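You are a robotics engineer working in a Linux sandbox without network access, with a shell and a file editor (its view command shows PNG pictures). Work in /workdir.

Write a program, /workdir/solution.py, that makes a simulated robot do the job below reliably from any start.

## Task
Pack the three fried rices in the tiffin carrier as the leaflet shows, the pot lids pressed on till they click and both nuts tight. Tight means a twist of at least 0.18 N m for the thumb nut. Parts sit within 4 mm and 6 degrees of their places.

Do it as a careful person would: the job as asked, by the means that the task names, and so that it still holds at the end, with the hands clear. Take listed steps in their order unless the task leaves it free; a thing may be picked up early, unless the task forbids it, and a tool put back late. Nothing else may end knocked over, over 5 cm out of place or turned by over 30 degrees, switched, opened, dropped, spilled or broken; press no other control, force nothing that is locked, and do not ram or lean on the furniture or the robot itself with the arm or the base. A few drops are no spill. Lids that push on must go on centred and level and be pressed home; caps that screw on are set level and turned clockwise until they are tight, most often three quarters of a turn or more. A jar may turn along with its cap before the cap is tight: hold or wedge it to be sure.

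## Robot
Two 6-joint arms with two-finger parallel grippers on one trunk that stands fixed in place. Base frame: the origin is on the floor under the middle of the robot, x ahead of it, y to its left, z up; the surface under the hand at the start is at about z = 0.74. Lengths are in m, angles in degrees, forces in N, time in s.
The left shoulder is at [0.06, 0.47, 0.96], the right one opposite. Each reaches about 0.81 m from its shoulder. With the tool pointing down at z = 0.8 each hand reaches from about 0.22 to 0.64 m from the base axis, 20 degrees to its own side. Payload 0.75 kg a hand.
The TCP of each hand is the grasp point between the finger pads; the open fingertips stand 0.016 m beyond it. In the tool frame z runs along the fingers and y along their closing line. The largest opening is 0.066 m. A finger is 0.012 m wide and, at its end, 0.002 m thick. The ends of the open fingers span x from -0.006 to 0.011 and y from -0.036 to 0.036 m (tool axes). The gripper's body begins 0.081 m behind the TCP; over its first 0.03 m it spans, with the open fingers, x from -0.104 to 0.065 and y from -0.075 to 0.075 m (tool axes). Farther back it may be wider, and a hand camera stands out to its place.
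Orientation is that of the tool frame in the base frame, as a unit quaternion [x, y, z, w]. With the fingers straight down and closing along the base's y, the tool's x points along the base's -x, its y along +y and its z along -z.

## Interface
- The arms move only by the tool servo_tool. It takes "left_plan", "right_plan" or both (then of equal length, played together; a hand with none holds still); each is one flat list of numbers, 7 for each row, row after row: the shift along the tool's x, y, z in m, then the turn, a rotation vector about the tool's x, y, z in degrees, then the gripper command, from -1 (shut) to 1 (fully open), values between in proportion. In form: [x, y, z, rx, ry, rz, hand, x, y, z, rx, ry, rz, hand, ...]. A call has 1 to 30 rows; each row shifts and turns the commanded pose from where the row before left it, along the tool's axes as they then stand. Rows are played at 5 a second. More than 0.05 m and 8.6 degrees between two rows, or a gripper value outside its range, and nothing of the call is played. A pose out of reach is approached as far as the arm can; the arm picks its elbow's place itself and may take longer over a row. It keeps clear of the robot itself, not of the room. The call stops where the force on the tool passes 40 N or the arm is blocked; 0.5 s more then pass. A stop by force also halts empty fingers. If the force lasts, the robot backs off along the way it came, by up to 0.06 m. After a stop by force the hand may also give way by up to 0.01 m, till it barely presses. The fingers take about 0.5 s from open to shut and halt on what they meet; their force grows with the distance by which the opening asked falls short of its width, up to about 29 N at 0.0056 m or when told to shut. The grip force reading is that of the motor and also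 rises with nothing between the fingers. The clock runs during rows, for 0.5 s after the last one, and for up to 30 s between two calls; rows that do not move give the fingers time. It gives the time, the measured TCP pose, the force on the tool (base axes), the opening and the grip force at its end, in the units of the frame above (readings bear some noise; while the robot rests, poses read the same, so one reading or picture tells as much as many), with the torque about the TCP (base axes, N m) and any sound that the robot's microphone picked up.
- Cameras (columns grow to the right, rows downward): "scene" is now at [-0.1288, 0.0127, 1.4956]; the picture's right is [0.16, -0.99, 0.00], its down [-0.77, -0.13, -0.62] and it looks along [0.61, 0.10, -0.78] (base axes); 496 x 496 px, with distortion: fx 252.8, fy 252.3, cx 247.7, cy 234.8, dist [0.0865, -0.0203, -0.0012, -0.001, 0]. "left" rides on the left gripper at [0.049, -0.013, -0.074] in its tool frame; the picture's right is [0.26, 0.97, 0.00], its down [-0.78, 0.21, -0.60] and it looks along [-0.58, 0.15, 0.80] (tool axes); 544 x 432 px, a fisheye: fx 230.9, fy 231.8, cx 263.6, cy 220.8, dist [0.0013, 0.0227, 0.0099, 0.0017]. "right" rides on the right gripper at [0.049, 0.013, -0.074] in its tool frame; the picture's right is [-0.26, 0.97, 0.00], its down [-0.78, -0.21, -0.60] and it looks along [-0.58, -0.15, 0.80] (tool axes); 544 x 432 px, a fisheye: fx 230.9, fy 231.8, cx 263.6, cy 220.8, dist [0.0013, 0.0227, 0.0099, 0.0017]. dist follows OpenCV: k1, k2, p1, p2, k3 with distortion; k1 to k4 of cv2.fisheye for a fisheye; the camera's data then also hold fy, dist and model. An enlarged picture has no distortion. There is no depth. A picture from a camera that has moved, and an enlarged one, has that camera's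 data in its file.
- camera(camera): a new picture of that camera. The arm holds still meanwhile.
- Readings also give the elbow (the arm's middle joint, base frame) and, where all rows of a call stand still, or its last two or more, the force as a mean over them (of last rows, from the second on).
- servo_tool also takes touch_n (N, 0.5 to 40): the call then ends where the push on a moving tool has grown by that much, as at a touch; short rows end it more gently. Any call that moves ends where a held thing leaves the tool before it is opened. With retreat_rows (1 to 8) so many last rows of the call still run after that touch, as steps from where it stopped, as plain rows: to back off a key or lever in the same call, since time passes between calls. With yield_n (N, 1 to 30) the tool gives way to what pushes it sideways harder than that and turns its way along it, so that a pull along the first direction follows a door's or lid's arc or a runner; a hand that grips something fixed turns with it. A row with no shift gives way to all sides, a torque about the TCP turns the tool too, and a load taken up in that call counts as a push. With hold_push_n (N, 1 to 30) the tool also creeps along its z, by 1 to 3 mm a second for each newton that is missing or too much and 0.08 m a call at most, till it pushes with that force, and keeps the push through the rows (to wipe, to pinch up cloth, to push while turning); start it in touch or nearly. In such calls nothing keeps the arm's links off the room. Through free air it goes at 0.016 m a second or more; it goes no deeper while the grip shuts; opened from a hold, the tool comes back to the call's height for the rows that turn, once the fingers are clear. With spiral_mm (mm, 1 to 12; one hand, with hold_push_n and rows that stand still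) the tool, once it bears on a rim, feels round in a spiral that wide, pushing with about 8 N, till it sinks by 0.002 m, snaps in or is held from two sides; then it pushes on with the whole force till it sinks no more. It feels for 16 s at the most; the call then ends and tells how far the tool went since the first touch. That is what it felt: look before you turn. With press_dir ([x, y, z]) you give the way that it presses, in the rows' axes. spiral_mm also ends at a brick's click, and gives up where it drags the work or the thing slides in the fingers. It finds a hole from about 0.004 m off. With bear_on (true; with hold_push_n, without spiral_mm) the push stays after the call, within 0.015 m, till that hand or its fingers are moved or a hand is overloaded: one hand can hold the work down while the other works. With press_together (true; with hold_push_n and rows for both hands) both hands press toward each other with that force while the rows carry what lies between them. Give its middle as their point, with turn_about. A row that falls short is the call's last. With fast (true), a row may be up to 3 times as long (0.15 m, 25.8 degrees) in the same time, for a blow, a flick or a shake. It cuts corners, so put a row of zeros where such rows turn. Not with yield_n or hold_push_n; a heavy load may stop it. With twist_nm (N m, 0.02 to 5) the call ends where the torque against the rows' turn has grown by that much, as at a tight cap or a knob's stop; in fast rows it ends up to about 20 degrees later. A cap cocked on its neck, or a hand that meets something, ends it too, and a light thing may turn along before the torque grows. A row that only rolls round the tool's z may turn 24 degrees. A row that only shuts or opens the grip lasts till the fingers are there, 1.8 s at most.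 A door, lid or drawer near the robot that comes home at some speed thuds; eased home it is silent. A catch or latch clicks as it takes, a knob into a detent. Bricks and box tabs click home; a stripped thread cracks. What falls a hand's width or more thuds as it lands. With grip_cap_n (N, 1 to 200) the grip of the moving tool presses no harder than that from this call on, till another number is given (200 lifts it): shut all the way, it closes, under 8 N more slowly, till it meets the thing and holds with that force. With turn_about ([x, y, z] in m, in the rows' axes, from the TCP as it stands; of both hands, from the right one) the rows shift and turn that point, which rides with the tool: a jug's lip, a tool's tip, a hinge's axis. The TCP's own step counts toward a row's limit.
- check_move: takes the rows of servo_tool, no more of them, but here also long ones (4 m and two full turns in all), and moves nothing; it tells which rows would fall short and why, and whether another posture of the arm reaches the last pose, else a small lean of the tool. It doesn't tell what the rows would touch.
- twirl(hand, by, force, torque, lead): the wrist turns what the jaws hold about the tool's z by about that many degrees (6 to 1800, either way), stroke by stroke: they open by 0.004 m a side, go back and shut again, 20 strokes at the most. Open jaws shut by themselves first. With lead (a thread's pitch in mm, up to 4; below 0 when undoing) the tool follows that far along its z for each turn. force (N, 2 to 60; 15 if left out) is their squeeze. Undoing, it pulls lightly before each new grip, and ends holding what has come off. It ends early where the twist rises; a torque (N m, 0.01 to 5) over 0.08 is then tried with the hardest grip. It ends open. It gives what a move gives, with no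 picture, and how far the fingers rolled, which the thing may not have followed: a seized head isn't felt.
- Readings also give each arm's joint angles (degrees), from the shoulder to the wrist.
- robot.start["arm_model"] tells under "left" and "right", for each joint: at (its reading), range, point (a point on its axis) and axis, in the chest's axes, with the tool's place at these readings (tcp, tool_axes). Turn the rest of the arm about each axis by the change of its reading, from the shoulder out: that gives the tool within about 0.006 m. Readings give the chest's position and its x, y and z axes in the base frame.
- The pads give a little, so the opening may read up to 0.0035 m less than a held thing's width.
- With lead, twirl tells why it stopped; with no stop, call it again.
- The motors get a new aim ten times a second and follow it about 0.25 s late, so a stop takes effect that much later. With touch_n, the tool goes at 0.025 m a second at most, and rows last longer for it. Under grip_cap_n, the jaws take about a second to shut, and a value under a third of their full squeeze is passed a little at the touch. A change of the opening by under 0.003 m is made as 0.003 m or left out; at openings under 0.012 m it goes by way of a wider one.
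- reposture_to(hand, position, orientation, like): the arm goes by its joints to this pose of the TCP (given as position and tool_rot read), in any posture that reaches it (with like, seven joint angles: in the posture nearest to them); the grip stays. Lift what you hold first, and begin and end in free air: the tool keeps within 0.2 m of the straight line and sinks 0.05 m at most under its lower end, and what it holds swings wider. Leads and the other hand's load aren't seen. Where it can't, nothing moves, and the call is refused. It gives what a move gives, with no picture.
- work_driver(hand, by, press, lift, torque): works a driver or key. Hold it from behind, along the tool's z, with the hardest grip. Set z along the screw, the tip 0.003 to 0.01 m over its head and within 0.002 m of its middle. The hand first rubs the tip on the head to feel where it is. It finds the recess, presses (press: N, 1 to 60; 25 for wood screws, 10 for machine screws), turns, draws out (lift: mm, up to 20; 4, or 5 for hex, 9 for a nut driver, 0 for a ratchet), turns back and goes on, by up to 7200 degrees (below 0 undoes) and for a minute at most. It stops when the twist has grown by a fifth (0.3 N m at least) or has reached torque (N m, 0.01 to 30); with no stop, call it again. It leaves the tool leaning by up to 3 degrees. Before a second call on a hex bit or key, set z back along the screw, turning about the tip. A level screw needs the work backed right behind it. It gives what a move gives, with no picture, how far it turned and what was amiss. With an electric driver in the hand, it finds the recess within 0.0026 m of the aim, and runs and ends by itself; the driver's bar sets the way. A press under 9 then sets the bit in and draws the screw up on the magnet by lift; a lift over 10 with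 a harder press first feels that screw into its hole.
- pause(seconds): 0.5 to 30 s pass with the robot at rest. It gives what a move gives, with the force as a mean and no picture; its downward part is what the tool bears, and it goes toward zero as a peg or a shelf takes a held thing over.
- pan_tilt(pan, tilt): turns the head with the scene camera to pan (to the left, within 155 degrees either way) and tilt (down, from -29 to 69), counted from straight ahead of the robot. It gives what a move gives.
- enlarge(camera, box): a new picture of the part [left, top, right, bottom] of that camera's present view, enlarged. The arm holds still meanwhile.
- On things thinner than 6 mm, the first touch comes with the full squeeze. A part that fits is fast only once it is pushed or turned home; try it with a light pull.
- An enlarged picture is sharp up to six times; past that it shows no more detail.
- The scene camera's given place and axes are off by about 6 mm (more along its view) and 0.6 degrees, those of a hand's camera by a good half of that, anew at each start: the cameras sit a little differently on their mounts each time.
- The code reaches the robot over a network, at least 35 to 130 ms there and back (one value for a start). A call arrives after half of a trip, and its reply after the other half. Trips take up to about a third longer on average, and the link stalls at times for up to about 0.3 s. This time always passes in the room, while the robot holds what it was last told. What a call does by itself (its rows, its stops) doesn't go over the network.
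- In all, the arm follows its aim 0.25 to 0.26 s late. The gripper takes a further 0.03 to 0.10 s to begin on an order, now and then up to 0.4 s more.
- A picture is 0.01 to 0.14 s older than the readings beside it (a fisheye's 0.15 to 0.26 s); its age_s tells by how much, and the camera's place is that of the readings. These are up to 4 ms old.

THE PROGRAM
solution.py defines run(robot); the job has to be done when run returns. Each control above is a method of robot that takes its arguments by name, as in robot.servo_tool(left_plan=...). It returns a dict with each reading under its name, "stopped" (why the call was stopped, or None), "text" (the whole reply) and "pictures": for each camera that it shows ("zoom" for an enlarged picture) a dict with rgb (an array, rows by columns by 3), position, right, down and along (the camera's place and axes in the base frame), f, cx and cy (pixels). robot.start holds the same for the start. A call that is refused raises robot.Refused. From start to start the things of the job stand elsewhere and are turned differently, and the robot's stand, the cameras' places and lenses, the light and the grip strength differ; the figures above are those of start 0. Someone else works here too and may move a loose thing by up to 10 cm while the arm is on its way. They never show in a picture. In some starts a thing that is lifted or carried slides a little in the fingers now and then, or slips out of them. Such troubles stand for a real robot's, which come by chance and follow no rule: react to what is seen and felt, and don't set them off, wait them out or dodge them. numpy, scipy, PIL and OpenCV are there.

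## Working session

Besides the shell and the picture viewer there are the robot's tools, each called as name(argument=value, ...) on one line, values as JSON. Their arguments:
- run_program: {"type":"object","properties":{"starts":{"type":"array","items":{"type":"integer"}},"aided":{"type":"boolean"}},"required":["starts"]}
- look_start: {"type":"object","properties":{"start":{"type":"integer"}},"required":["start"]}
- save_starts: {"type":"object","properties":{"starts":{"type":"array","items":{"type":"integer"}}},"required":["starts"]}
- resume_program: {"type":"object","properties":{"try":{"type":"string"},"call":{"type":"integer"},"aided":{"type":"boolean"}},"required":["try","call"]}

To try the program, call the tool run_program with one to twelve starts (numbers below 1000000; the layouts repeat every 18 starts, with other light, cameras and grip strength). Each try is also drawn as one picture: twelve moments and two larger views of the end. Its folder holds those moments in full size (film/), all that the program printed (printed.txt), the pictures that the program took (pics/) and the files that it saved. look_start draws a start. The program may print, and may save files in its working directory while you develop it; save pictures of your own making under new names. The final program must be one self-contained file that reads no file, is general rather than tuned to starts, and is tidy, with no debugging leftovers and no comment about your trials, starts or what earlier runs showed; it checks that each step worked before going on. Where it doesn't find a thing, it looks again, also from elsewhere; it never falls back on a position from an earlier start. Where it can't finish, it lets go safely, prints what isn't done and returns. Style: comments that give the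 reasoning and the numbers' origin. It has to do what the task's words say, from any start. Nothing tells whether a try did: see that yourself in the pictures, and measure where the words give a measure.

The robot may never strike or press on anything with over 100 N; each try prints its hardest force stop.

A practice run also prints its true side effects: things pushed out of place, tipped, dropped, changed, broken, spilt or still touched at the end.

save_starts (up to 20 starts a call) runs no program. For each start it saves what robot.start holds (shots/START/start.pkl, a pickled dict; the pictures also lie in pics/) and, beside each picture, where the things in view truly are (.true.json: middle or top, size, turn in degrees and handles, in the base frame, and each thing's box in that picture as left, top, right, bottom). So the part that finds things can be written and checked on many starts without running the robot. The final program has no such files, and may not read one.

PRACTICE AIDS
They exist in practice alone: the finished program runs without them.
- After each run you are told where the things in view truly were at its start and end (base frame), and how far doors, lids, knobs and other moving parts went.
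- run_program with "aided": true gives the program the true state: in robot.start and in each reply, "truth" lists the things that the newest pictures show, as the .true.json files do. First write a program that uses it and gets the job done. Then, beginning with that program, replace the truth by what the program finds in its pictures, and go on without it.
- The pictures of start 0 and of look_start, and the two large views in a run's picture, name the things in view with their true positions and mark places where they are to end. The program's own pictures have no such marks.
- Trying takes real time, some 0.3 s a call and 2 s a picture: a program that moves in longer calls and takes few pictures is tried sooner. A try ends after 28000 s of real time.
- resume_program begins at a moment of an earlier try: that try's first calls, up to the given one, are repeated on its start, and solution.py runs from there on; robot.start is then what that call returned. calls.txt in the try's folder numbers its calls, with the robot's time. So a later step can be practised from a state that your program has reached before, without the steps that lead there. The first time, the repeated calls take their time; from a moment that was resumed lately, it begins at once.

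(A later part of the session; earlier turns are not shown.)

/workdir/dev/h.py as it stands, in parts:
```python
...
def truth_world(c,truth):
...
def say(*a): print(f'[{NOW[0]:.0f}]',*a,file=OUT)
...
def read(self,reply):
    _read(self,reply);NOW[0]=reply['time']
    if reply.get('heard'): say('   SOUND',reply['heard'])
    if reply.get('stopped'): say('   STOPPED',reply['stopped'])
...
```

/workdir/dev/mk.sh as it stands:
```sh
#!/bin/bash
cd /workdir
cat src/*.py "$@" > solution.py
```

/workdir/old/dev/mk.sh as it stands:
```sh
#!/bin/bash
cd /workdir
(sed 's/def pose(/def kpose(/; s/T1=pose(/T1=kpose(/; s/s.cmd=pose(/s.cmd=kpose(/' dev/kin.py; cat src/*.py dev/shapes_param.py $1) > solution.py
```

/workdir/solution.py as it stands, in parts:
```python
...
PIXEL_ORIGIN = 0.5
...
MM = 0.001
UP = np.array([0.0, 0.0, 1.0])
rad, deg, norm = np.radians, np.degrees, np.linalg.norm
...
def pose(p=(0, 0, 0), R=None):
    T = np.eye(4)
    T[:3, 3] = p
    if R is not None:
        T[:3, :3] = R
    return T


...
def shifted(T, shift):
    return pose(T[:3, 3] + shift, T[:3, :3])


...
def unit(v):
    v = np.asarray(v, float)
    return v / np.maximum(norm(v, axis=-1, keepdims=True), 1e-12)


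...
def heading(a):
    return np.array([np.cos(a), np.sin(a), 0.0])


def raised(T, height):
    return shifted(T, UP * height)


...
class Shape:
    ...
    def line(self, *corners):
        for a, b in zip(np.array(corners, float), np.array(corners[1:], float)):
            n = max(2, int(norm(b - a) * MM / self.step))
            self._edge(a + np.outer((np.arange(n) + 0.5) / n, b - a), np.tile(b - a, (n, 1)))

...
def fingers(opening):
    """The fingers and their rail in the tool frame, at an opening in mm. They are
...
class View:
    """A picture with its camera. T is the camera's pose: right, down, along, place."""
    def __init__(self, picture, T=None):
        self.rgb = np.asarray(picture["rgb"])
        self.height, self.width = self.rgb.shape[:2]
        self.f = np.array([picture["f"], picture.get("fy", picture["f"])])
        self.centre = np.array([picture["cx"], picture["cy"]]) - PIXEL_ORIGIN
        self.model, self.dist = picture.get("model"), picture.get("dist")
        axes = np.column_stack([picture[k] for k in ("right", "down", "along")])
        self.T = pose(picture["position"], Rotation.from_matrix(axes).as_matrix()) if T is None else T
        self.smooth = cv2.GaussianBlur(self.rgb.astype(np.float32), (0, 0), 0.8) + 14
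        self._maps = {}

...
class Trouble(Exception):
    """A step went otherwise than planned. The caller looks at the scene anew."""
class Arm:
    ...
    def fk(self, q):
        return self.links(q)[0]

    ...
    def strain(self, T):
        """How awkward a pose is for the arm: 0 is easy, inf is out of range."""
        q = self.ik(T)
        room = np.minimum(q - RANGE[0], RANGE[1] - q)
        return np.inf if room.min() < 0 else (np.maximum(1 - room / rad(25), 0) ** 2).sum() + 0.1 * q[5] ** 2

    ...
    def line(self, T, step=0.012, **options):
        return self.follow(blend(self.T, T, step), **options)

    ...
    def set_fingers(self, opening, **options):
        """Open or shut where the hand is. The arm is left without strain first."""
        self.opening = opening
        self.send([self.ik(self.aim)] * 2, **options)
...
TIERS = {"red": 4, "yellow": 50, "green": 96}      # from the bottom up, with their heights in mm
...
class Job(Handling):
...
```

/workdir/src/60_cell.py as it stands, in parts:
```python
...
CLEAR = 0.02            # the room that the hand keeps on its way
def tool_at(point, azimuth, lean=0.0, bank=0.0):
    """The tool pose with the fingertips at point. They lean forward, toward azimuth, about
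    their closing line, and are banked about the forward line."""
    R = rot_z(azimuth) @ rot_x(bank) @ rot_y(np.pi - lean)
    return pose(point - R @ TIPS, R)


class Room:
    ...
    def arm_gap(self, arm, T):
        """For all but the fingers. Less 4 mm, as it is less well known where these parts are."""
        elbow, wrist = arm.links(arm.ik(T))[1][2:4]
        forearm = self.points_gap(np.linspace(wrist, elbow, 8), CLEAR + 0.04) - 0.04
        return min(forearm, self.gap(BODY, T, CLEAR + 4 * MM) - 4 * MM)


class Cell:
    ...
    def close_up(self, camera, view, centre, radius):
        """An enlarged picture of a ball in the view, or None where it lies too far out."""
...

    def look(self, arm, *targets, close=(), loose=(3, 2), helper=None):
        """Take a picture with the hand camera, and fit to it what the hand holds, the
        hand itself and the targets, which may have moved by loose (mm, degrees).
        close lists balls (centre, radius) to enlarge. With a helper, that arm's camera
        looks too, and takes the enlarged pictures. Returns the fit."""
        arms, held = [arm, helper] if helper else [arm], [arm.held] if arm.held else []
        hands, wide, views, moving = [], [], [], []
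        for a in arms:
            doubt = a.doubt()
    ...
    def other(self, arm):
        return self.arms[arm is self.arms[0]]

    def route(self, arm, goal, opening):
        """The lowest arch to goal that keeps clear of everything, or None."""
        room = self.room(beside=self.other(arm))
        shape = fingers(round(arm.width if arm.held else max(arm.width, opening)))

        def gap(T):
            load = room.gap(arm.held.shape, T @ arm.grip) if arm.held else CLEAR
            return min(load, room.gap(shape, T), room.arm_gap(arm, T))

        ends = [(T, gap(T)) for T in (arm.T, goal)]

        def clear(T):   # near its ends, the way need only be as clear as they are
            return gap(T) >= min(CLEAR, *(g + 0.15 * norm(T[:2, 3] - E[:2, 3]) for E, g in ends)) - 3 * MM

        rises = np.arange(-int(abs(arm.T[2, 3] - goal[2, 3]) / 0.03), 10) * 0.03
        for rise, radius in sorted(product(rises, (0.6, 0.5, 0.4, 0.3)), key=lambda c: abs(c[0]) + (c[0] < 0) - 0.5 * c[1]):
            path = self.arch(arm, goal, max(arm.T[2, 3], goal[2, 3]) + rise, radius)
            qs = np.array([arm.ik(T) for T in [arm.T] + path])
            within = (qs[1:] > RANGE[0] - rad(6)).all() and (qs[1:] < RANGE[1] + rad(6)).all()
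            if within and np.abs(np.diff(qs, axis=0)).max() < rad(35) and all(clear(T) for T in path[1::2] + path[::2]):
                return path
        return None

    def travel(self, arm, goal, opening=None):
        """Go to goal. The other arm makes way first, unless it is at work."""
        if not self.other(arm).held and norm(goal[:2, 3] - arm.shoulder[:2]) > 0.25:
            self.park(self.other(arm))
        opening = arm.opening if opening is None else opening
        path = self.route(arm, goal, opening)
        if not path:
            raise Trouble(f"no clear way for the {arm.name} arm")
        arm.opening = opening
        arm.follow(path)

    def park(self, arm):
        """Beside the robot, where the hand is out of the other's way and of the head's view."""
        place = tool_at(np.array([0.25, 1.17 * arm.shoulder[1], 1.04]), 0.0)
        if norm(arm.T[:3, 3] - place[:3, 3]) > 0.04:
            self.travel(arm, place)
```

View /workdir/tmp/a.png

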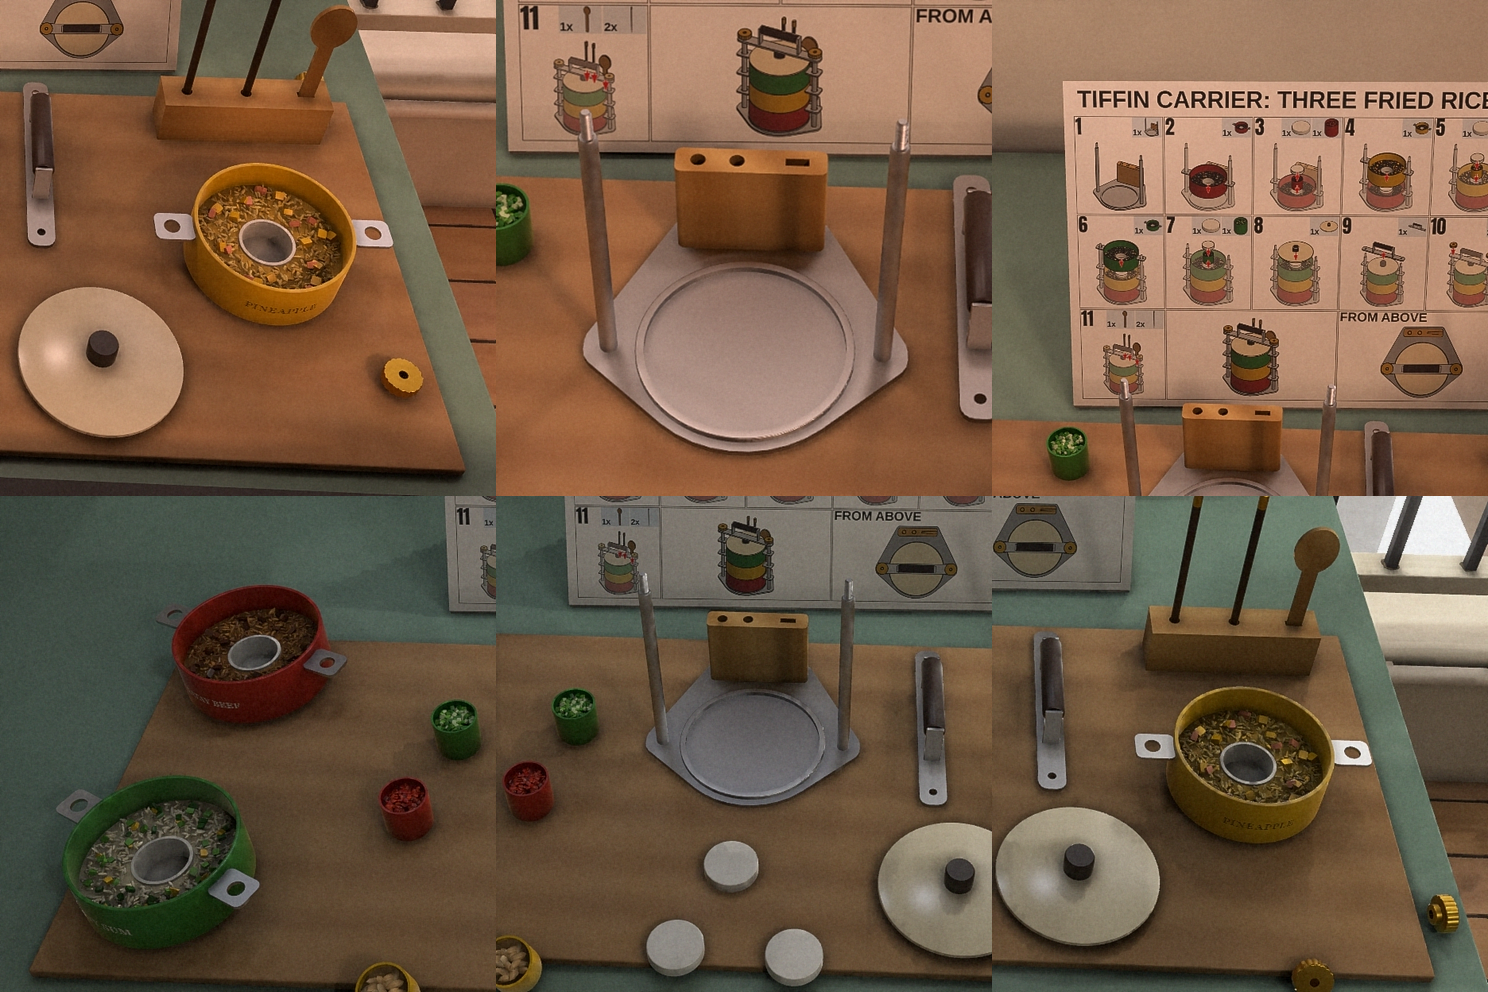

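```bash
cd /workdir; python - <<'E'
def sub(f,a,b,n=1):
    s=open(f).read();assert s.count(a)>=1,(f,a);open(f,'w').write(s.replace(a,b) if n==0 else s.replace(a,b,n))
sub('src/60_cell.py','''    def route(self, arm, goal, opening):
        """The lowest arch to goal that keeps clear of everything, or None."""
        room = self.room(beside=self.other(arm))
        shape = fingers(round(arm.width if arm.held else max(arm.width, opening)))

        def gap(T):
            load = room.gap(arm.held.shape, T @ arm.grip) if arm.held else CLEAR
            return min(load, room.gap(shape, T), room.arm_gap(arm, T))

        ends''','''    def gaps(self, arm, opening):
        """A function that tells the room round this arm and its load at a tool pose."""
        room = self.room(beside=self.other(arm))
        shape = fingers(round(arm.width if arm.held else max(arm.width, opening)))

        def gap(T):
            load = room.gap(arm.held.shape, T @ arm.grip) if arm.held else CLEAR
            return min(load, room.gap(shape, T), room.arm_gap(arm, T))
        return gap

    def back_off(self, arm):
        """A short step to where there is more room."""
        gap = self.gaps(arm, 0)

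        def worth(step):
            poses = [shifted(arm.T, share * step) for share in (0.25, 0.5, 0.75, 1)]
            return sum(gap(T) + gap(raised(T, 0.04)) / 2 for T in poses) - MM * arm.strain(poses[-1])

        steps = [0.04 * unit(out * heading(a) + UP) for a in rad(np.arange(0, 360, 30)) for out in (0, 1, 4)]
        arm.line(shifted(arm.T, max(steps, key=worth)))

    def route(self, arm, goal, opening):
        """The lowest arch to goal that keeps clear of everything, or None."""
        gap = self.gaps(arm, opening)
        ends''')
sub('src/60_cell.py','''        if not path:
            raise Trouble(f"no clear''','''        if not path:
            self.back_off(arm)
            path = self.route(arm, goal, opening)
        if not path:
            raise Trouble(f"no clear''')
sub('src/60_cell.py','''    def look(self, arm, *targets''','''    def panorama(self, middle):
        """The head camera's view of the board round middle, joined from three enlarged pictures."""
        wide = View(self.robot.camera(camera="scene")["pictures"]["scene"])
        tiles = [self.close_up("scene", wide, middle + [0, y, 0.02], 0.22) for y in (0.34, -0.34, 0)]
        tiles = [t for t in tiles if t]
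        f = 1100.0      # about the tiles' own focal length: a pixel is 0.9 mm on the board
        low = np.min([-t.centre / t.f for t in tiles], 0) * f
        high = np.max([([t.width, t.height] - t.centre) / t.f for t in tiles], 0) * f
        size, rgb = tuple((high - low).astype(int)), None
        for t in tiles:
            M = np.c_[np.diag(f / t.f), -low - t.centre * f / t.f]
            part = cv2.warpAffine(t.rgb, M, size, flags=cv2.INTER_CUBIC, borderMode=cv2.BORDER_REPLICATE)
            inside = cv2.warpAffine(np.ones(t.rgb.shape[:2], np.uint8), M, size, flags=cv2.INTER_NEAREST)
            rgb = part if rgb is None else np.where(inside[..., None], part, rgb)
        cx, cy = PIXEL_ORIGIN - low
        return View(dict(rgb=rgb, f=f, cx=cx, cy=cy, **dict(zip(("right", "down", "along", "position"), wide.T[:3].T))))

    def look(self, arm, *targets''')
E
cat > dev/x3.py <<'E'
def first_look(c,arm):
    s=np.sign(arm.shoulder[1]);B=c.board.p
    for p,az,ln in(((B[0]-.03,B[1]+s*.3,.98),-s*20,0),((B[0]-.05,s*.15,.97),-s*45,20)):
        c.travel(arm,tool_at(np.array(p),rad(az),rad(ln)));c.look(arm)
def save_pano(c,name):
    v=c.panorama(np.array([.454,.08,.749]));r=c.robot.camera(camera='scene')
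    pickle.dump(dict(rgb=v.rgb,f=v.f[0],cx=v.centre[0]+.5,cy=v.centre[1]+.5,**dict(zip(("right","down","along","position"),v.T[:3].T)),truth=r['truth']),open(name+'.pkl','wb'));return r['truth']
def experiment(robot):
    c=Job(robot);truth_world(c,robot.start['truth']);L,R=c.arms
    for arm in c.arms: c.park(arm)
    c.robot.pan_tilt(pan=7,tilt=50)
    truth_world(c,save_pano(c,'pano0'))
    first_look(c,L);first_look(c,R)
    steps=[(c.bring_frame_near,)]
    for col,z in TIERS.items(): steps+=[(c.pack_tier,col,z),(c.pack_pot,col,z),(c.pack_cap,)]
    steps+=[(c.pack_lid,),(c.pack_handle,),(c.pack_nut,1),(c.pack_nut,-1),(c.stow,'stick',30),(c.stow,'stick',8),(c.stow,'paddle',-26)]
    k=0
    while k<len(steps):
        f,*a=steps[k];say('STEP',k,f.__name__,a)
        try: f(*a);k+=1
        except (Trouble,ValueError,IndexError) as e:
            say('TROUBLE',repr(e),traceback.format_exc().split('\n')[-6:-5]);print(k,e)
            if k==0: break
            k=11 if k<11 else 14 if k==11 else k+1
            for arm in c.arms:
                if arm.held: c.carrier.append(arm.held);arm.held=None
                arm.aim=arm.fk(arm.q);arm.set_fingers(min(66,arm.width+12));arm.line(raised(arm.T,.04),free=False)
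    for arm in c.arms: c.park(arm)
    save_pano(c,'pano1')
E
bash dev/mk.sh dev/h.py dev/x3.py; python -c "import ast;ast.parse(open('/workdir/solution.py').read())"; python dev/t5.py 5 | cut -c1-500; python - <<'E'
import json,glob
for s in range(18):
    T=json.load(open(glob.glob(f'/workdir/shots/{s}/pics/*scene.true.json')[0]))['things']
    print(s,[(t['name'],t['tilt']) for t in T if t['tilt']>2])
E
```

```text
5 88s t580 capL0 capR0 S[390.  20.] frameL10 tierL10(3.0) potL10(1.8) capL0(0.8) tierR10(0.3) potL28(1.8) capL0(0.6) tierL0(0.1) potL20(1.7) capR20(0.9) lidR20(0.5) handlR28(0.8) nutR35 nutL0(0.4) stickR45(1.5) stickR35(1.3) paddlR35(1.4)
0 [('thumb nut', 15)]
1 [('yellow garnish pot', 20)]
2 [('thumb nut', 47)]
3 []
4 [('thumb nut', 52)]
5 [('red tier', 8)]
6 []
7 [('pot lid', 26), ('thumb nut', 15)]
8 [('thumb nut', 53), ('thumb nut', 15)]
9 [('pot lid', 20), ('thumb nut', 51)]
10 [('thumb nut', 15)]
11 [('yellow garnish pot', 20), ('thumb nut', 57), ('thumb nut', 90)]
12 [('pot lid', 23), ('thumb nut', 46)]
13 [('thumb nut', 15)]
14 [('thumb nut', 45)]
15 []
16 [('red tier', 9), ('pot lid', 22), ('thumb nut', 51)]
17 [('red tier', 9)]
```

```bash
cd /workdir; (python dev/t5.py 12 14 15 16 17 2 4 9 11 > tmp/t5a.txt 2>&1 &)
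```

```text
(no output)
```

run_program(starts=[24,19,23,25,28,31,18,34], aided=true)

```text
start 24: the program ran to its end; ended at 506 s after 309 calls; force stops 2, the hardest at 50 N; side effects: none; picture: runs/010_start24/film.png
truly, at the start (base frame, m): red tier middle [0.559, 0.425, 0.774], turned 55.0 degrees; red garnish pot middle [0.404, 0.19, 0.766], turned -90.0 degrees; yellow tier middle [0.449, -0.27, 0.774], turned -90.0 degrees; yellow garnish pot middle [0.321, 0.207, 0.766], turned -90.0 degrees; green tier middle [0.369, 0.33, 0.774], turned -90.0 degrees; green garnish pot middle [0.491, 0.158, 0.766], turned 85.0 degrees; carrier lid middle [0.354, -0.135, 0.764], turned -90.0 degrees; carrier handle middle [0.524, -0.12, 0.771], turned 0.0 degrees; travel chopstick middle [0.589, -0.225, 0.839], turned -90.0 degrees; travel chopstick middle [0.589, -0.275, 0.839], turned -90.0 degrees; bamboo rice paddle middle [0.587, -0.325, 0.824], turned -90.0 degrees; pot lid middle [0.602, 0.168, 0.754], turned 141.0 degrees; pot lid middle [0.393, -0.007, 0.754], turned -90.0 degrees; pot lid middle [0.335, -0.247, 0.754], turned -60.0 degrees; thumb nut middle [0.346, -0.372, 0.756], turned -5.0 degrees; thumb nut middle [0.294, -0.348, 0.756], turned -136.0 degrees
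truly, at the end (base frame, m): red tier middle [0.384, 0.012, 0.889], turned -89.0 degrees; red garnish pot middle [0.38, 0.187, 0.766], turned -97.0 degrees; yellow tier middle [0.449, -0.27, 0.774], turned -90.0 degrees; yellow garnish pot middle [0.321, 0.207, 0.766], turned -90.0 degrees; green tier middle [0.369, 0.33, 0.774], turned -90.0 degrees; green garnish pot middle [0.499, 0.161, 0.766], turned 79.0 degrees; carrier lid middle [0.354, -0.135, 0.764], turned -90.0 degrees; carrier handle middle [0.431, 0.152, 0.759], turned -75.0 degrees; travel chopstick middle [0.49, -0.06, 0.752], turned -1.0 degrees; travel chopstick middle [0.471, 0.021, 0.843], turned -78.0 degrees; bamboo rice paddle middle [0.466, -0.092, 0.756], turned -166.0 degrees; pot lid middle [0.602, 0.168, 0.754], turned 141.0 degrees; pot lid middle [0.464, 0.229, 0.754], turned -42.0 degrees; pot lid middle [0.335, -0.247, 0.754], turned -60.0 degrees; thumb nut middle [0.346, -0.372, 0.756], turned -5.0 degrees; thumb nut middle [0.294, -0.348, 0.756], turned -136.0 degrees
1 the red tier is not seen where it was
11 the handle does not sit in its place
14 the stick is not seen where it was
real 1195

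start 19: the program ran to its end; ended at 634 s after 374 calls; force stops 0; side effects: none; picture: runs/010_start19/film.png
truly, at the start (base frame, m): red tier middle [0.526, 0.403, 0.774], turned 176.0 degrees; red garnish pot middle [0.346, 0.176, 0.766], turned 47.0 degrees; yellow tier middle [0.399, -0.27, 0.774], turned -90.0 degrees; yellow garnish pot middle [0.219, 0.176, 0.762], turned -85.0 degrees; green tier middle [0.28, 0.343, 0.774], turned -132.0 degrees; green garnish pot middle [0.475, 0.166, 0.766], turned -170.0 degrees; carrier lid middle [0.304, -0.135, 0.764], turned -90.0 degrees; carrier handle middle [0.474, -0.12, 0.771], turned 0.0 degrees; travel chopstick middle [0.539, -0.225, 0.839], turned -90.0 degrees; travel chopstick middle [0.539, -0.275, 0.839], turned -90.0 degrees; bamboo rice paddle middle [0.537, -0.325, 0.824], turned -90.0 degrees; pot lid middle [0.279, 0.115, 0.754], turned -90.0 degrees; pot lid middle [0.279, 0.047, 0.754], turned -90.0 degrees; pot lid middle [0.309, -0.012, 0.754], turned -13.0 degrees; thumb nut middle [0.243, -0.35, 0.756], turned 142.0 degrees; thumb nut middle [0.297, -0.372, 0.756], turned -146.0 degrees
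truly, at the end (base frame, m): red tier middle [0.503, 0.287, 0.774], turned -179.0 degrees; red garnish pot middle [0.346, 0.176, 0.766], turned 47.0 degrees; yellow tier middle [0.454, -0.286, 0.774], turned -93.0 degrees; yellow garnish pot middle [0.218, 0.176, 0.761], turned -84.0 degrees; green tier middle [0.28, 0.343, 0.774], turned -132.0 degrees; green garnish pot middle [0.475, 0.166, 0.766], turned -170.0 degrees; carrier lid middle [0.304, -0.135, 0.764], turned -90.0 degrees; carrier handle middle [0.413, 0.006, 0.942], turned 92.0 degrees; travel chopstick middle [0.494, 0.037, 0.843], turned 2.0 degrees; travel chopstick middle [0.496, 0.017, 0.843], turned -71.0 degrees; bamboo rice paddle middle [0.496, -0.017, 0.828], turned -88.0 degrees; pot lid middle [0.279, 0.115, 0.754], turned -90.0 degrees; pot lid middle [0.279, 0.047, 0.754], turned -90.0 degrees; pot lid middle [0.309, -0.012, 0.754], turned -13.0 degrees; thumb nut middle [0.411, 0.082, 0.931], turned 35.0 degrees; thumb nut middle [0.415, -0.07, 0.937], turned -161.0 degrees
1 the left arm: stopped in row 9 (left hand): the held thing left the tool; the commanded pose is now the measured one
13 the right arm: stopped in row 14 (right hand): the held thing left the tool; the commanded pose is now the measured one
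real 1584

start 23: the program ran to its end; ended at 611 s after 372 calls; force stops 0; side effects: none; picture: runs/010_start23/film.png
truly, at the start (base frame, m): red tier middle [0.636, 0.334, 0.773], turned -4.0 degrees; red garnish pot middle [0.536, 0.162, 0.766], turned -43.0 degrees; yellow tier middle [0.449, -0.27, 0.774], turned -90.0 degrees; yellow garnish pot middle [0.348, 0.135, 0.766], turned -67.0 degrees; green tier middle [0.431, 0.331, 0.774], turned -77.0 degrees; green garnish pot middle [0.411, 0.164, 0.766], turned -166.0 degrees; carrier lid middle [0.354, -0.135, 0.764], turned -90.0 degrees; carrier handle middle [0.524, -0.12, 0.771], turned 0.0 degrees; travel chopstick middle [0.589, -0.225, 0.839], turned -90.0 degrees; travel chopstick middle [0.589, -0.275, 0.839], turned -90.0 degrees; bamboo rice paddle middle [0.587, -0.325, 0.824], turned -90.0 degrees; pot lid middle [0.285, 0.046, 0.754], turned -4.0 degrees; pot lid middle [0.352, 0.047, 0.754], turned -75.0 degrees; pot lid middle [0.329, -0.021, 0.754], turned -90.0 degrees; thumb nut middle [0.313, -0.334, 0.756], turned -160.0 degrees; tiffin carrier board middle [0.454, 0.03, 0.767], turned -90.0 degrees
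truly, at the end (base frame, m): red tier middle [0.392, 0.023, 0.887], turned 89.0 degrees; red garnish pot middle [0.536, 0.162, 0.766], turned -43.0 degrees; yellow tier middle [0.449, -0.27, 0.774], turned -90.0 degrees; yellow garnish pot middle [0.348, 0.135, 0.766], turned -67.0 degrees; green tier middle [0.431, 0.331, 0.774], turned -77.0 degrees; green garnish pot middle [0.411, 0.164, 0.766], turned -166.0 degrees; carrier lid middle [0.354, -0.135, 0.764], turned -90.0 degrees; carrier handle middle [0.392, 0.02, 0.945], turned 89.0 degrees; travel chopstick middle [0.578, 0.063, 0.752], turned 101.0 degrees; travel chopstick middle [0.544, 0.083, 0.756], turned -43.0 degrees; bamboo rice paddle middle [0.588, -0.325, 0.824], turned -87.0 degrees; pot lid middle [0.285, 0.046, 0.754], turned -4.0 degrees; pot lid middle [0.314, 0.199, 0.754], turned -56.0 degrees; pot lid middle [0.324, -0.249, 0.754], turned -104.0 degrees; thumb nut middle [0.313, -0.334, 0.756], turned -160.0 degrees
1 the red tier does not go in
11 the handle does not go in
14 the stick does not go in
15 the stick is not seen where it was
16 no clear way for the right arm
real 1597

start 25: the program ran to its end; ended at 717 s after 440 calls; force stops 0; side effects: none; picture: runs/010_start25/film.png
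truly, at the start (base frame, m): red tier middle [0.568, 0.372, 0.774], turned 60.0 degrees; red garnish pot middle [0.417, 0.169, 0.766], turned -96.0 degrees; yellow tier middle [0.449, -0.27, 0.774], turned -90.0 degrees; yellow garnish pot middle [0.293, 0.194, 0.766], turned -150.0 degrees; green tier middle [0.369, 0.33, 0.774], turned -90.0 degrees; green garnish pot middle [0.563, 0.163, 0.766], turned -5.0 degrees; carrier lid middle [0.354, -0.135, 0.764], turned -90.0 degrees; carrier handle middle [0.524, -0.12, 0.771], turned 0.0 degrees; travel chopstick middle [0.589, -0.225, 0.839], turned -90.0 degrees; travel chopstick middle [0.589, -0.275, 0.839], turned -90.0 degrees; bamboo rice paddle middle [0.587, -0.325, 0.824], turned -90.0 degrees; pot lid middle [0.358, 0.165, 0.754], turned 163.0 degrees; pot lid middle [0.36, 0.019, 0.754], turned 31.0 degrees; pot lid middle [0.281, -0.02, 0.753], turned 102.0 degrees; thumb nut middle [0.327, -0.389, 0.749], turned 119.0 degrees; thumb nut middle [0.554, -0.347, 0.756], turned -71.0 degrees
truly, at the end (base frame, m): red tier middle [0.524, 0.323, 0.774], turned 61.0 degrees; red garnish pot middle [0.417, 0.169, 0.766], turned -96.0 degrees; yellow tier middle [0.449, -0.27, 0.774], turned -90.0 degrees; yellow garnish pot middle [0.293, 0.194, 0.766], turned -150.0 degrees; green tier middle [0.369, 0.33, 0.774], turned -90.0 degrees; green garnish pot middle [0.563, 0.163, 0.766], turned -5.0 degrees; carrier lid middle [0.354, -0.135, 0.764], turned -90.0 degrees; carrier handle middle [0.387, 0.016, 0.942], turned 85.0 degrees; travel chopstick middle [0.443, -0.044, 0.756], turned -8.0 degrees; travel chopstick middle [0.471, 0.019, 0.843], turned -72.0 degrees; bamboo rice paddle middle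 [0.44, -0.051, 0.768], turned -44.0 degrees; pot lid middle [0.358, 0.165, 0.754], turned 163.0 degrees; pot lid middle [0.496, 0.187, 0.754], turned 46.0 degrees; pot lid middle [0.28, -0.02, 0.753], turned 103.0 degrees; thumb nut middle [0.341, -0.411, 0.747], turned 119.0 degrees; thumb nut middle [0.381, -0.06, 0.931], turned -135.0 degrees
1 the red tier is not seen where it was
12 no clear way for the right arm
14 the stick does not go in
16 the right arm: out of reach
real 1730

start 28: the program ran to its end; ended at 922 s after 531 calls; force stops 1, the hardest at 41 N; side effects: none; picture: runs/010_start28/film.png
truly, at the start (base frame, m): red tier middle [0.616, 0.369, 0.774], turned -171.0 degrees; red garnish pot middle [0.404, 0.19, 0.766], turned -90.0 degrees; yellow tier middle [0.449, -0.27, 0.774], turned -90.0 degrees; yellow garnish pot middle [0.304, 0.201, 0.766], turned 46.0 degrees; green tier middle [0.36, 0.386, 0.774], turned 167.0 degrees; green garnish pot middle [0.459, 0.19, 0.766], turned 108.0 degrees; carrier lid middle [0.354, -0.135, 0.764], turned -90.0 degrees; carrier handle middle [0.524, -0.12, 0.771], turned 0.0 degrees; travel chopstick middle [0.589, -0.225, 0.839], turned -90.0 degrees; travel chopstick middle [0.589, -0.275, 0.839], turned -90.0 degrees; bamboo rice paddle middle [0.587, -0.325, 0.824], turned -90.0 degrees; pot lid middle [0.329, 0.115, 0.754], turned -90.0 degrees; pot lid middle [0.383, 0.039, 0.754], turned -70.0 degrees; pot lid middle [0.329, -0.021, 0.754], turned -90.0 degrees; thumb nut middle [0.275, 0.021, 0.749], turned -145.0 degrees; thumb nut middle [0.324, -0.271, 0.756], turned 139.0 degrees
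truly, at the end (base frame, m): red tier middle [0.386, 0.017, 0.778], turned -89.0 degrees; yellow tier middle [0.387, 0.017, 0.824], turned -89.0 degrees; yellow garnish pot middle [0.388, 0.016, 0.822], turned 33.0 degrees; green tier middle [0.387, 0.015, 0.887], turned 91.0 degrees; green garnish pot middle [0.386, 0.016, 0.885], turned 79.0 degrees; carrier lid middle [0.354, -0.135, 0.764], turned -90.0 degrees; carrier handle middle [0.385, 0.018, 0.945], turned 91.0 degrees; travel chopstick middle [0.467, 0.051, 0.843], turned 18.0 degrees; travel chopstick middle [0.447, -0.004, 0.804], turned 62.0 degrees; bamboo rice paddle middle [0.462, -0.074, 0.784], turned -19.0 degrees; pot lid middle [0.384, 0.02, 0.901], turned 151.0 degrees; thumb nut middle [0.302, 0.281, 0.756], turned 173.0 degrees; thumb nut middle [0.324, -0.271, 0.756], turned 139.0 degrees; fire extinguisher middle [0.101, 0.709, 0.759], turned 0.0 degrees
9 the right arm: stopped in row 4 (right hand): the force on the tool passed its limit at 41 N (the readings are from after the stop); the commanded pose is now the measured one
11 the handle does not sit in its place
15 the stick does not go in
real 2623

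start 31: the program ran to its end; ended at 611 s after 375 calls; force stops 0; side effects: none; picture: runs/010_start31/film.png
truly, at the start (base frame, m): red tier middle [0.584, 0.434, 0.774], turned 79.0 degrees; red garnish pot middle [0.393, 0.253, 0.766], turned -128.0 degrees; yellow tier middle [0.449, -0.22, 0.774], turned -90.0 degrees; yellow garnish pot middle [0.29, 0.294, 0.766], turned 139.0 degrees; green tier middle [0.346, 0.457, 0.774], turned 121.0 degrees; green garnish pot middle [0.553, 0.217, 0.766], turned 146.0 degrees; carrier lid middle [0.354, -0.085, 0.764], turned -90.0 degrees; carrier handle middle [0.524, -0.07, 0.771], turned 0.0 degrees; travel chopstick middle [0.589, -0.175, 0.839], turned -90.0 degrees; travel chopstick middle [0.589, -0.225, 0.839], turned -90.0 degrees; bamboo rice paddle middle [0.587, -0.275, 0.824], turned -90.0 degrees; pot lid middle [0.315, 0.18, 0.754], turned -52.0 degrees; pot lid middle [0.376, 0.111, 0.754], turned 29.0 degrees; pot lid middle [0.36, 0.038, 0.754], turned -176.0 degrees; thumb nut middle [0.275, -0.319, 0.749], turned 95.0 degrees; thumb nut middle [0.356, -0.196, 0.756], turned -171.0 degrees
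truly, at the end (base frame, m): red tier middle [0.4, -0.011, 0.922], turned 97.0 degrees; red garnish pot middle [0.393, 0.253, 0.766], turned -128.0 degrees; yellow tier middle [0.449, -0.22, 0.774], turned -90.0 degrees; yellow garnish pot middle [0.29, 0.294, 0.766], turned 139.0 degrees; green tier middle [0.346, 0.457, 0.774], turned 121.0 degrees; green garnish pot middle [0.553, 0.217, 0.766], turned 146.0 degrees; carrier lid middle [0.475, 0.319, 0.764], turned 16.0 degrees; carrier handle middle [0.398, -0.013, 0.969], turned -88.0 degrees; travel chopstick middle [0.454, 0.082, 0.755], turned 9.0 degrees; travel chopstick middle [0.589, -0.225, 0.839], turned -90.0 degrees; bamboo rice paddle middle [0.481, -0.038, 0.828], turned -91.0 degrees; pot lid middle [0.315, 0.18, 0.754], turned -52.0 degrees; pot lid middle [0.376, 0.111, 0.754], turned 29.0 degrees; pot lid middle [0.408, 0.178, 0.754], turned 169.0 degrees; thumb nut middle [0.275, -0.318, 0.749], turned 96.0 degrees; thumb nut middle [0.356, -0.196, 0.756], turned -171.0 degrees
1 the red tier does not go in
11 the handle does not go in
14 the stick does not sit in its place
15 no place from which to watch the holder
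real 1510

start 18: the program ran to its end; ended at 816 s after 458 calls; force stops 0; side effects: none; picture: runs/010_start18/film.png
truly, at the start (base frame, m): red tier middle [0.586, 0.472, 0.774], turned 73.0 degrees; red garnish pot middle [0.49, 0.235, 0.766], turned -166.0 degrees; yellow tier middle [0.499, -0.22, 0.774], turned -90.0 degrees; yellow garnish pot middle [0.383, 0.224, 0.766], turned 116.0 degrees; green tier middle [0.391, 0.426, 0.774], turned 78.0 degrees; green garnish pot middle [0.565, 0.217, 0.766], turned -128.0 degrees; carrier lid middle [0.404, -0.085, 0.764], turned -90.0 degrees; carrier handle middle [0.574, -0.07, 0.771], turned 0.0 degrees; travel chopstick middle [0.639, -0.175, 0.839], turned -90.0 degrees; travel chopstick middle [0.639, -0.225, 0.839], turned -90.0 degrees; bamboo rice paddle middle [0.637, -0.275, 0.824], turned -90.0 degrees; pot lid middle [0.379, 0.165, 0.754], turned -90.0 degrees; pot lid middle [0.379, 0.097, 0.754], turned -90.0 degrees; pot lid middle [0.42, 0.029, 0.754], turned 111.0 degrees; thumb nut middle [0.38, -0.267, 0.756], turned 1.0 degrees; thumb nut middle [0.683, -0.332, 0.749], turned 151.0 degrees
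truly, at the end (base frame, m): red tier middle [0.406, 0.005, 0.778], turned 91.0 degrees; yellow tier middle [0.407, 0.005, 0.824], turned -89.0 degrees; yellow garnish pot middle [0.409, 0.005, 0.822], turned 43.0 degrees; green tier middle [0.406, 0.003, 0.887], turned -89.0 degrees; green garnish pot middle [0.406, 0.003, 0.885], turned -139.0 degrees; carrier lid middle [0.493, 0.328, 0.764], turned 15.0 degrees; travel chopstick middle [0.532, -0.049, 0.754], turned -161.0 degrees; travel chopstick middle [0.633, -0.221, 0.839], turned -90.0 degrees; bamboo rice paddle middle [0.489, -0.019, 0.828], turned -89.0 degrees; pot lid middle [0.409, 0.005, 0.837], turned 64.0 degrees; pot lid middle [0.362, 0.289, 0.754], turned 50.0 degrees; thumb nut middle [0.376, -0.267, 0.756], turned 1.0 degrees; thumb nut middle [0.681, -0.333, 0.748], turned 153.0 degrees; fire extinguisher middle [0.151, 0.759, 0.759], turned 0.0 degrees
8 the green pot is not seen where it was
11 the handle does not go in
14 the stick does not sit in its place
15 no place from which to watch the holder
real 2172

start 34: the program ran to its end; ended at 597 s after 337 calls; force stops 0; side effects: none; picture: runs/010_start34/film.png
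truly, at the start (base frame, m): red tier middle [0.629, 0.369, 0.773], turned -74.0 degrees; red garnish pot middle [0.539, 0.185, 0.766], turned 82.0 degrees; yellow tier middle [0.449, -0.27, 0.774], turned -90.0 degrees; yellow garnish pot middle [0.481, 0.284, 0.766], turned -137.0 degrees; green tier middle [0.371, 0.411, 0.774], turned 94.0 degrees; green garnish pot middle [0.44, 0.202, 0.766], turned 142.0 degrees; carrier lid middle [0.354, -0.135, 0.764], turned -90.0 degrees; carrier handle middle [0.524, -0.12, 0.771], turned 0.0 degrees; travel chopstick middle [0.589, -0.225, 0.839], turned -90.0 degrees; travel chopstick middle [0.589, -0.275, 0.839], turned -90.0 degrees; bamboo rice paddle middle [0.587, -0.325, 0.824], turned -90.0 degrees; pot lid middle [0.363, -0.011, 0.754], turned 143.0 degrees; pot lid middle [0.279, 0.19, 0.753], turned 141.0 degrees; pot lid middle [0.389, 0.067, 0.754], turned 111.0 degrees; thumb nut middle [0.356, -0.387, 0.751], turned 114.0 degrees; thumb nut middle [0.294, -0.33, 0.756], turned -118.0 degrees
truly, at the end (base frame, m): red tier middle [0.392, 0.002, 0.778], turned -98.0 degrees; red garnish pot middle [0.393, 0.001, 0.776], turned 74.0 degrees; yellow tier middle [0.449, -0.27, 0.774], turned -90.0 degrees; yellow garnish pot middle [0.481, 0.284, 0.766], turned -137.0 degrees; green tier middle [0.371, 0.411, 0.774], turned 94.0 degrees; green garnish pot middle [0.364, 0.267, 0.766], turned 145.0 degrees; carrier lid middle [0.353, -0.136, 0.764], turned -89.0 degrees; carrier handle middle [0.393, 0.002, 0.942], turned 82.0 degrees; travel chopstick middle [0.446, 0.001, 0.806], turned -27.0 degrees; travel chopstick middle [0.589, -0.275, 0.839], turned -90.0 degrees; bamboo rice paddle middle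 [0.47, -0.034, 0.828], turned -97.0 degrees; pot lid middle [0.334, -0.248, 0.754], turned 127.0 degrees; pot lid middle [0.279, 0.19, 0.752], turned 141.0 degrees; pot lid middle [0.375, 0.206, 0.754], turned 95.0 degrees; thumb nut middle [0.383, -0.073, 0.935], turned 87.0 degrees; thumb nut middle [0.305, -0.039, 0.756], turned 17.0 degrees
3 no clear way for the left arm
12 no clear way for the left arm
13 the nut is not seen where it was
14 the stick is not seen where it was
15 the stick is not seen where it was
real 1354
```

```bash
cd /workdir; cat tmp/t5a.txt | cut -c1-420; cat > dev/lg.sh <<'E'
#!/bin/bash
# lg.sh run_start step [m]
f=/workdir/runs/$(echo $1 | sed 's/_/_start/')/log.txt
awk -v s="$2" '/STEP /{on=($3==s)} on' $f | { if [ -z "$3" ]; then grep -v '    m [lr] '; else cat; fi; } | sed -e 's/  */ /g' -e 's/\[ /[/g' -e 's/ \]/]/g' | cut -c1-${W:-200}
E
chmod +x dev/lg.sh; dev/lg.sh 010_23 1 m | head -60
```

```text
12 70s t554 potL0 S[390.  30.] frameL10 tierL0(0.3) potL0(1.0) capL0(0.7) tierR10(0.5) potL0(1.4) capL28 capL0(1.1) tierL0(0.3) potL10(0.9) capL0(0.6) lidR20(0.6) !!pack_handle:no way to bring the handle to its place!! nutR55 nutL0(0.3) nutR0(0.9) stickR45(1.8) stickR35(1.2) paddlR35(1.6)
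14 53s t589 capR0 S[420.   0.] frameL10 tierL0(1.8) potL10(2.0) capR35(1.7) tierR10(0.3) potL35(2.3) capL28(1.3) tierL10(0.8) potL20(1.1) capR20(0.9) lidR20(0.5) handlR20(1.6) nutR28 nutL0(1.0) nutR0(0.9) stickR45(1.6) stickR35(1.5) paddlR35(1.8)
15 115s t466 !!bring_frame_near:no room for the frame within reach!! tierL0(0.6) potL28(1.8) capL0(0.7) tierR10 tierL55(5.3) potL0(1.0) capL0(0.4) tierL0(0.3) potL10(0.9) capL0(0.6) lidL20(0.4) handlL45(4.0) nutR0 nutL0(0.6) nutR0 nutR0 nutR0 !!nut:no way to bring the nut to its place!! !!stow:no way to bring the stick to its place!! !!stow:no way to bring the stick to its place!! !!stow:no way to bring the paddle to
16 47s t612 capR0 capL0 S[390.  20.] frameL10 tierL0(1.9) potL0(1.6) capL0(1.2) tierR10(0.3) potL0(1.1) capL20 capL0(0.6) tierL0(0.4) potL10(0.8) capR20(0.9) lidR20(0.5) handlR28(0.8) nutR35 nutL0(0.4) nutR0(0.8) stickR45(1.5) stickR35(1.3) paddlR35(1.6)
17 44s t551 S[390.   0.] frameL10 tierL0(1.8) potL10(1.8) capR0(1.4) tierR10(0.4) potL28(1.8) capL10(1.7) tierL0(0.4) potL10(0.9) capL10(0.4) lidR10(0.3) handlR10(3.1) nutR35 nutL0(0.9) nutR0(1.1) stickR35(1.5) stickR35(1.1) paddlR28(1.5)
2 59s t615 potL0 capR0 S[410.  10.] frameL10 tierL10(0.4) potL28(1.9) capL0(1.6) tierR10(0.4) potL28(1.8) capL35(1.6) tierL0(0.3) potL10(1.3) capR20(0.9) lidR20(0.5) handlR20(1.3) nutR28 nutL0(0.5) nutR45 nutR0(0.8) stickR45(1.6) stickR35(1.5) paddlR35(1.7)
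4 47s t620 handlR35 S[410.  10.] frameL28 tierL10(0.2) potL28(1.9) capL0(1.6) tierR10(0.4) potL28(1.8) capL0(1.7) tierL10(0.7) potL10(1.0) capL20(1.3) lidR20(0.5) handlR28(1.2) nutR0 nutL0(0.6) nutR55 nutR0(0.8) stickR45(1.6) stickR35(1.5) paddlR35(1.7)
9 55s t568 capL10 capL0 S[410.  30.] frameL28 tierL0(1.5) potL0(1.3) capL0(1.1) tierR10(0.7) potL0(1.4) capL0 capL0(0.8) tierL0(0.3) potL20(1.2) capL10(0.4) lidR20(0.7) handlR28(1.1) !!nut:no way to bring the nut to its place!! nutR20 nutR0(1.5) stickR45(1.9) stickR45(1.9) paddlR45(3.4)
11 74s t696 lidL28 capL10 capR10 S[410.  10.] frameL10 tierL10(0.7) potL10(1.8) capL28(1.5) tierR10(0.3) potL20 potL10(1.7) capR28(1.4) tierL10(0.3) potL10(1.1) capL10(0.3) lidL10(0.3) handlR28(2.1) nutR45 nutL0(0.5) nutR45 nutR0(0.6) stickR45(1.5) stickR35(1.4) paddlR45(3.5)
[159] STEP 1 pack_tier ['red', 4]
[159] FETCH red tier [0. 0. 4.] 0.158
[159] GRAB left red tier [58.5 -0.7 48.1]
[159] q [-7. 60. 43. -0. 75. -3.] lean 10.0
[168] m l n29 e[-2. 0.6 -10.2][-1.3 1.2 0.4] F[2.7 0. -1.2] w21.9 
[168] L21 l sc0.71 d[0.9 1. -0.2][0. -0.2 -0.] | red tier 0.68/391 [0. 0.7 5.4] y0.0 t8.5
[170] m l n1 e[0.1 0.9 -1.][-0.2 -0. -0.1] F[-4.7 0.6 -0.9] w21.9 
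[170] L22 l sc0.72 d[-0.1 -0.4 0.1][-0. -0. -0.1] | red tier 0.70/380 [0. -0. -0.] y-0.0 t8.5
[173] m l n4 e[-0.1 -0.2 0.8][-0.3 -0.1 -0.2] F[-3.8 0.8 -0.7] w21.9 
[176] m l n4 e[-1.3 0.3 -8.7][0.1 0.8 -0.1] F[14.3 -1.3 -3.] w3.6 
[176] L23 l sc0.73 d[-0.1 0.1 0.1][0. -0.1 0.] | held 0.70/384 [1.3 0.9 -1.8] [0. -1.2 -0.7] @[237.5 319.6 17.6] t9.3
[183] m l n26 e[-2.3 0.6 -4.1][1.2 -1.4 -0.3] F[1.2 -3.5 -1.7] w3.6 
[183] INSERT left [0. 0. 4.]
[183] L24 l sc0.68 d[-0.1 -0. -0.2][0.2 -0.2 0.1] | frame 0.66/98 [-0.2 1.3 -0.] y-0.9 t0.1 | held 0.65/381 [1.5 1.5 -2.2] [-0. -1.4 -1.1] @[-1.1 -0.3 159.] t2.0
[185] m l n1 e[-0. -0.4 -4.8][0.7 -0.2 0.1] F[6. -13. 0.6] w3.6 
[187] m l n1 e[-0.4 -0.1 2.1][-0.1 -0.3 0.1] F[-0.1 1. -4.3] w3.6 
[189] m l n5 e[-0.3 0. 1.9][0.1 -0.1 -0.] F[-4.7 8.6 -6.6] w3.6 touch 
[189] L25 l sc0.67 d[-0.7 -0. -1.8][0. -0.2 0.2] | frame 0.62/92 [0.2 -0.2 0.] y-0.1 t0.1 | held 0.64/383 [1.5 1.4 -2.2] [-0.1 -1.4 -1.1] @[-1.2 0.6 141.3] t0.3
[191] m l n1 e[-0. -0.9 3.3][-0.2 -0.3 0.3] F[0.5 -4. -2.4] w3.6 
[192] m l n1 e[-0.3 0.2 0.2][0.2 0.1 0.2] F[-5.1 9.6 -6.3] w3.6 
[194] m l n4 e[1.1 -0.8 1.3][-0.1 -0.1 0.2] F[3.6 -7.3 1.4] w3.3 touch 
[194] L26 l sc0.67 d[-1.4 0.3 0.3][-0. -0.4 -0.2] | frame 0.63/102 [-0.7 0.8 -0.3] y0.1 t0.1 | held 0.64/375 [0.7 0.5 -0.8] [-0.7 -0.2 -0.6] @[1.6 -0.3 127.8] t1.7
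[196] m l n2 e[-0.8 0.8 -1.8][0.1 0.1 -0.2] F[0. -1.7 -2.6] w3.6 
[196] L27 l sc0.67 d[-0.2 0. 0.2][0.1 -0.1 0.1] | frame 0.64/97 [-0. 0.2 -0.2] y-0.1 t0.1 | held 0.64/385 [1. 0.7 -1.6] [-0.8 -0.7 -0.8] @[0.3 0.2 134.6] t1.4
[198] m l n1 e[-0.9 -0.8 -3.7][0.2 0. -0.4] F[6.6 -13.8 0.] w3.6 
[200] m l n1 e[-0.6 -1.4 0.2][-0.2 -0.1 -0.1] F[4.7 -11.1 0.6] w3.6 
[201] m l n1 e[-1.1 1. 1.7][-0. 0.1 -0.1] F[-4.6 8. -6.4] w3.6 
[203] m l n1 e[-0.4 -0.1 4.][-0.4 -0.1 0.] F[-3.3 5.1 -4.3] w3.6 
[205] m l n5 e[0. -1. 0.3][-0.3 -0. -0.] F[-6.4 8.5 -5.2] w3.3 touch 
[205] L28 l sc0.68 d[0.4 -0. 0.6][-0. 0.1 0.] | frame 0.73/101 [0.3 -0.3 -0.2] y0.0 t0.1 | held 0.63/372 [0.4 -1.8 -0.5] [-3.8 0.2 -0.3] @[0.5 1.6 126.1] t2.9
[207] m l n2 e[0.4 -0.6 2.4][-0.2 0. -0.1] F[1.4 -5.1 -0.9] w3.6 
[207] L29 l sc0.68 d[-0.3 0.1 0.2][-0.1 -0.1 -0.] | frame 0.70/104 [0.1 0.1 -0.1] y0.0 t0.1 | held 0.64/380 [0.9 -2.2 -1.3] [-3.9 -0.6 -0.1] @[0.2 1.2 137.1] t2.6
[209] m l n1 e[-0.8 0.1 -5.5][0.7 0.1 0.2] F[4.1 -6.6 -2.3] w3.6 
[210] m l n1 e[-0.7 1.1 -1.9][0.5 0.2 0.2] F[-2. 2.3 -5.2] w3.6 
[212] m l n1 e[0.2 -0.8 0.7][-0.2 -0.1 0.2] F[4.5 -10.3 0.1] w3.6 
[214] m l n4 e[-0.7 0.8 1.1][0.1 0.2 0.1] F[-5.6 7. -6.2] w3.3 touch 
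[214] L30 l sc0.68 d[0.9 -0.2 -0.1][-0.1 0. -0.1] | frame 0.70/107 [0. 0.1 -0.3] y0.2 t0.2 | held 0.63/357 [0.4 -4.3 -0.] [-7.2 0.2 0.1] @[0.5 2.9 126.2] t3.4
[216] m l n2 e[-0.1 0.9 -1.8][0.2 0.1 -0.] F[3.2 -5.4 -2.4] w3.6 
[216] L31 l sc0.67 d[-0.2 0.1 0.2][0. 0.2 0.] | frame 0.68/103 [-0.1 0.2 -0.1] y-0.0 t0.2 | held 0.62/365 [1.2 -4.1 -1.2] [-7.3 -1.1 -0.1] @[-0.6 3.7 132.3] t3.8
[218] m l n1 e[1.1 -0.1 0.8][-0.3 -0.2 -0.] F[2.2 -6.1 -1.4] w3.6 
[220] m l n1 e[0.5 1. 1.8][-0.1 0. -0.] F[-1.4 2.4 -3.6] w3.6 
[221] m l n1 e[1.1 -0.3 0.8][-0.3 -0.2 -0.] F[-0.2 -0.9 -3.2] w3.6 
[223] m l n4 e[0.9 -0.1 0.][-0. -0.2 0.1] F[0. -1.1 -2.5] w3.3 touch 
[223] L32 l sc0.68 d[-0. 0.1 0.4][0.1 0.1 0.] | frame 0.64/112 [0.2 -0.4 0.] y-0.2 t0.2 | held 0.62/338 [0. -6.5 -0.2] [-11.2 0.7 -0.] @[2. 3.6 125.3] t4.7
[225] m l n2 e[-0.5 0.9 -0.6][0.3 0.2 -0.4] F[0.2 -1.4 -3.5] w3.3 
[225] L33 l sc0.67 d[0.3 -0.3 0.4][-0.2 0.1 0.] | frame 0.62/108 [0.2 -0.3 0.] y0.1 t0.2 | held 0.61/343 [0.5 -6.6 -0.7] [-11.2 -0.1 -0.] @[0.9 4.3 133.3] t4.5
[227] m l n1 e[-0.1 0.2 -1.2][-0.1 -0.1 -0.2] F[2.3 -4.4 -2.7] w3.3 
[229] m l n4 e[0.3 0.2 1.7][-0. -0.1 -0.1] F[1.4 -3.4 -1.1] w3.3 touch 
[229] L34 l sc0.70 d[0.4 0.1 -0.4][0. 0. 0.1] | frame 0.68/89 [-0.2 0.3 -0.] y-0.2 t0.3 | held 0.63/320 [0.9 -8. 1.] [-14. -0.5 0.2] @[0.7 2.4 126.8] t3.0
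[229] TROUBLE Trouble('the red tier does not go in') [' File "solution.py", line 1768, in g']
[233] m l n4 e[0.5 -0.6 3.9][-0.5 -0.3 0.] F[-2.4 3.3 -1.9] w15.3 touch 
[237] m r n4 e[0.8 -0.3 -4.3][0.5 1.1 0.4] F[-0.8 0.7 -3.9] w62.7 touch 
```

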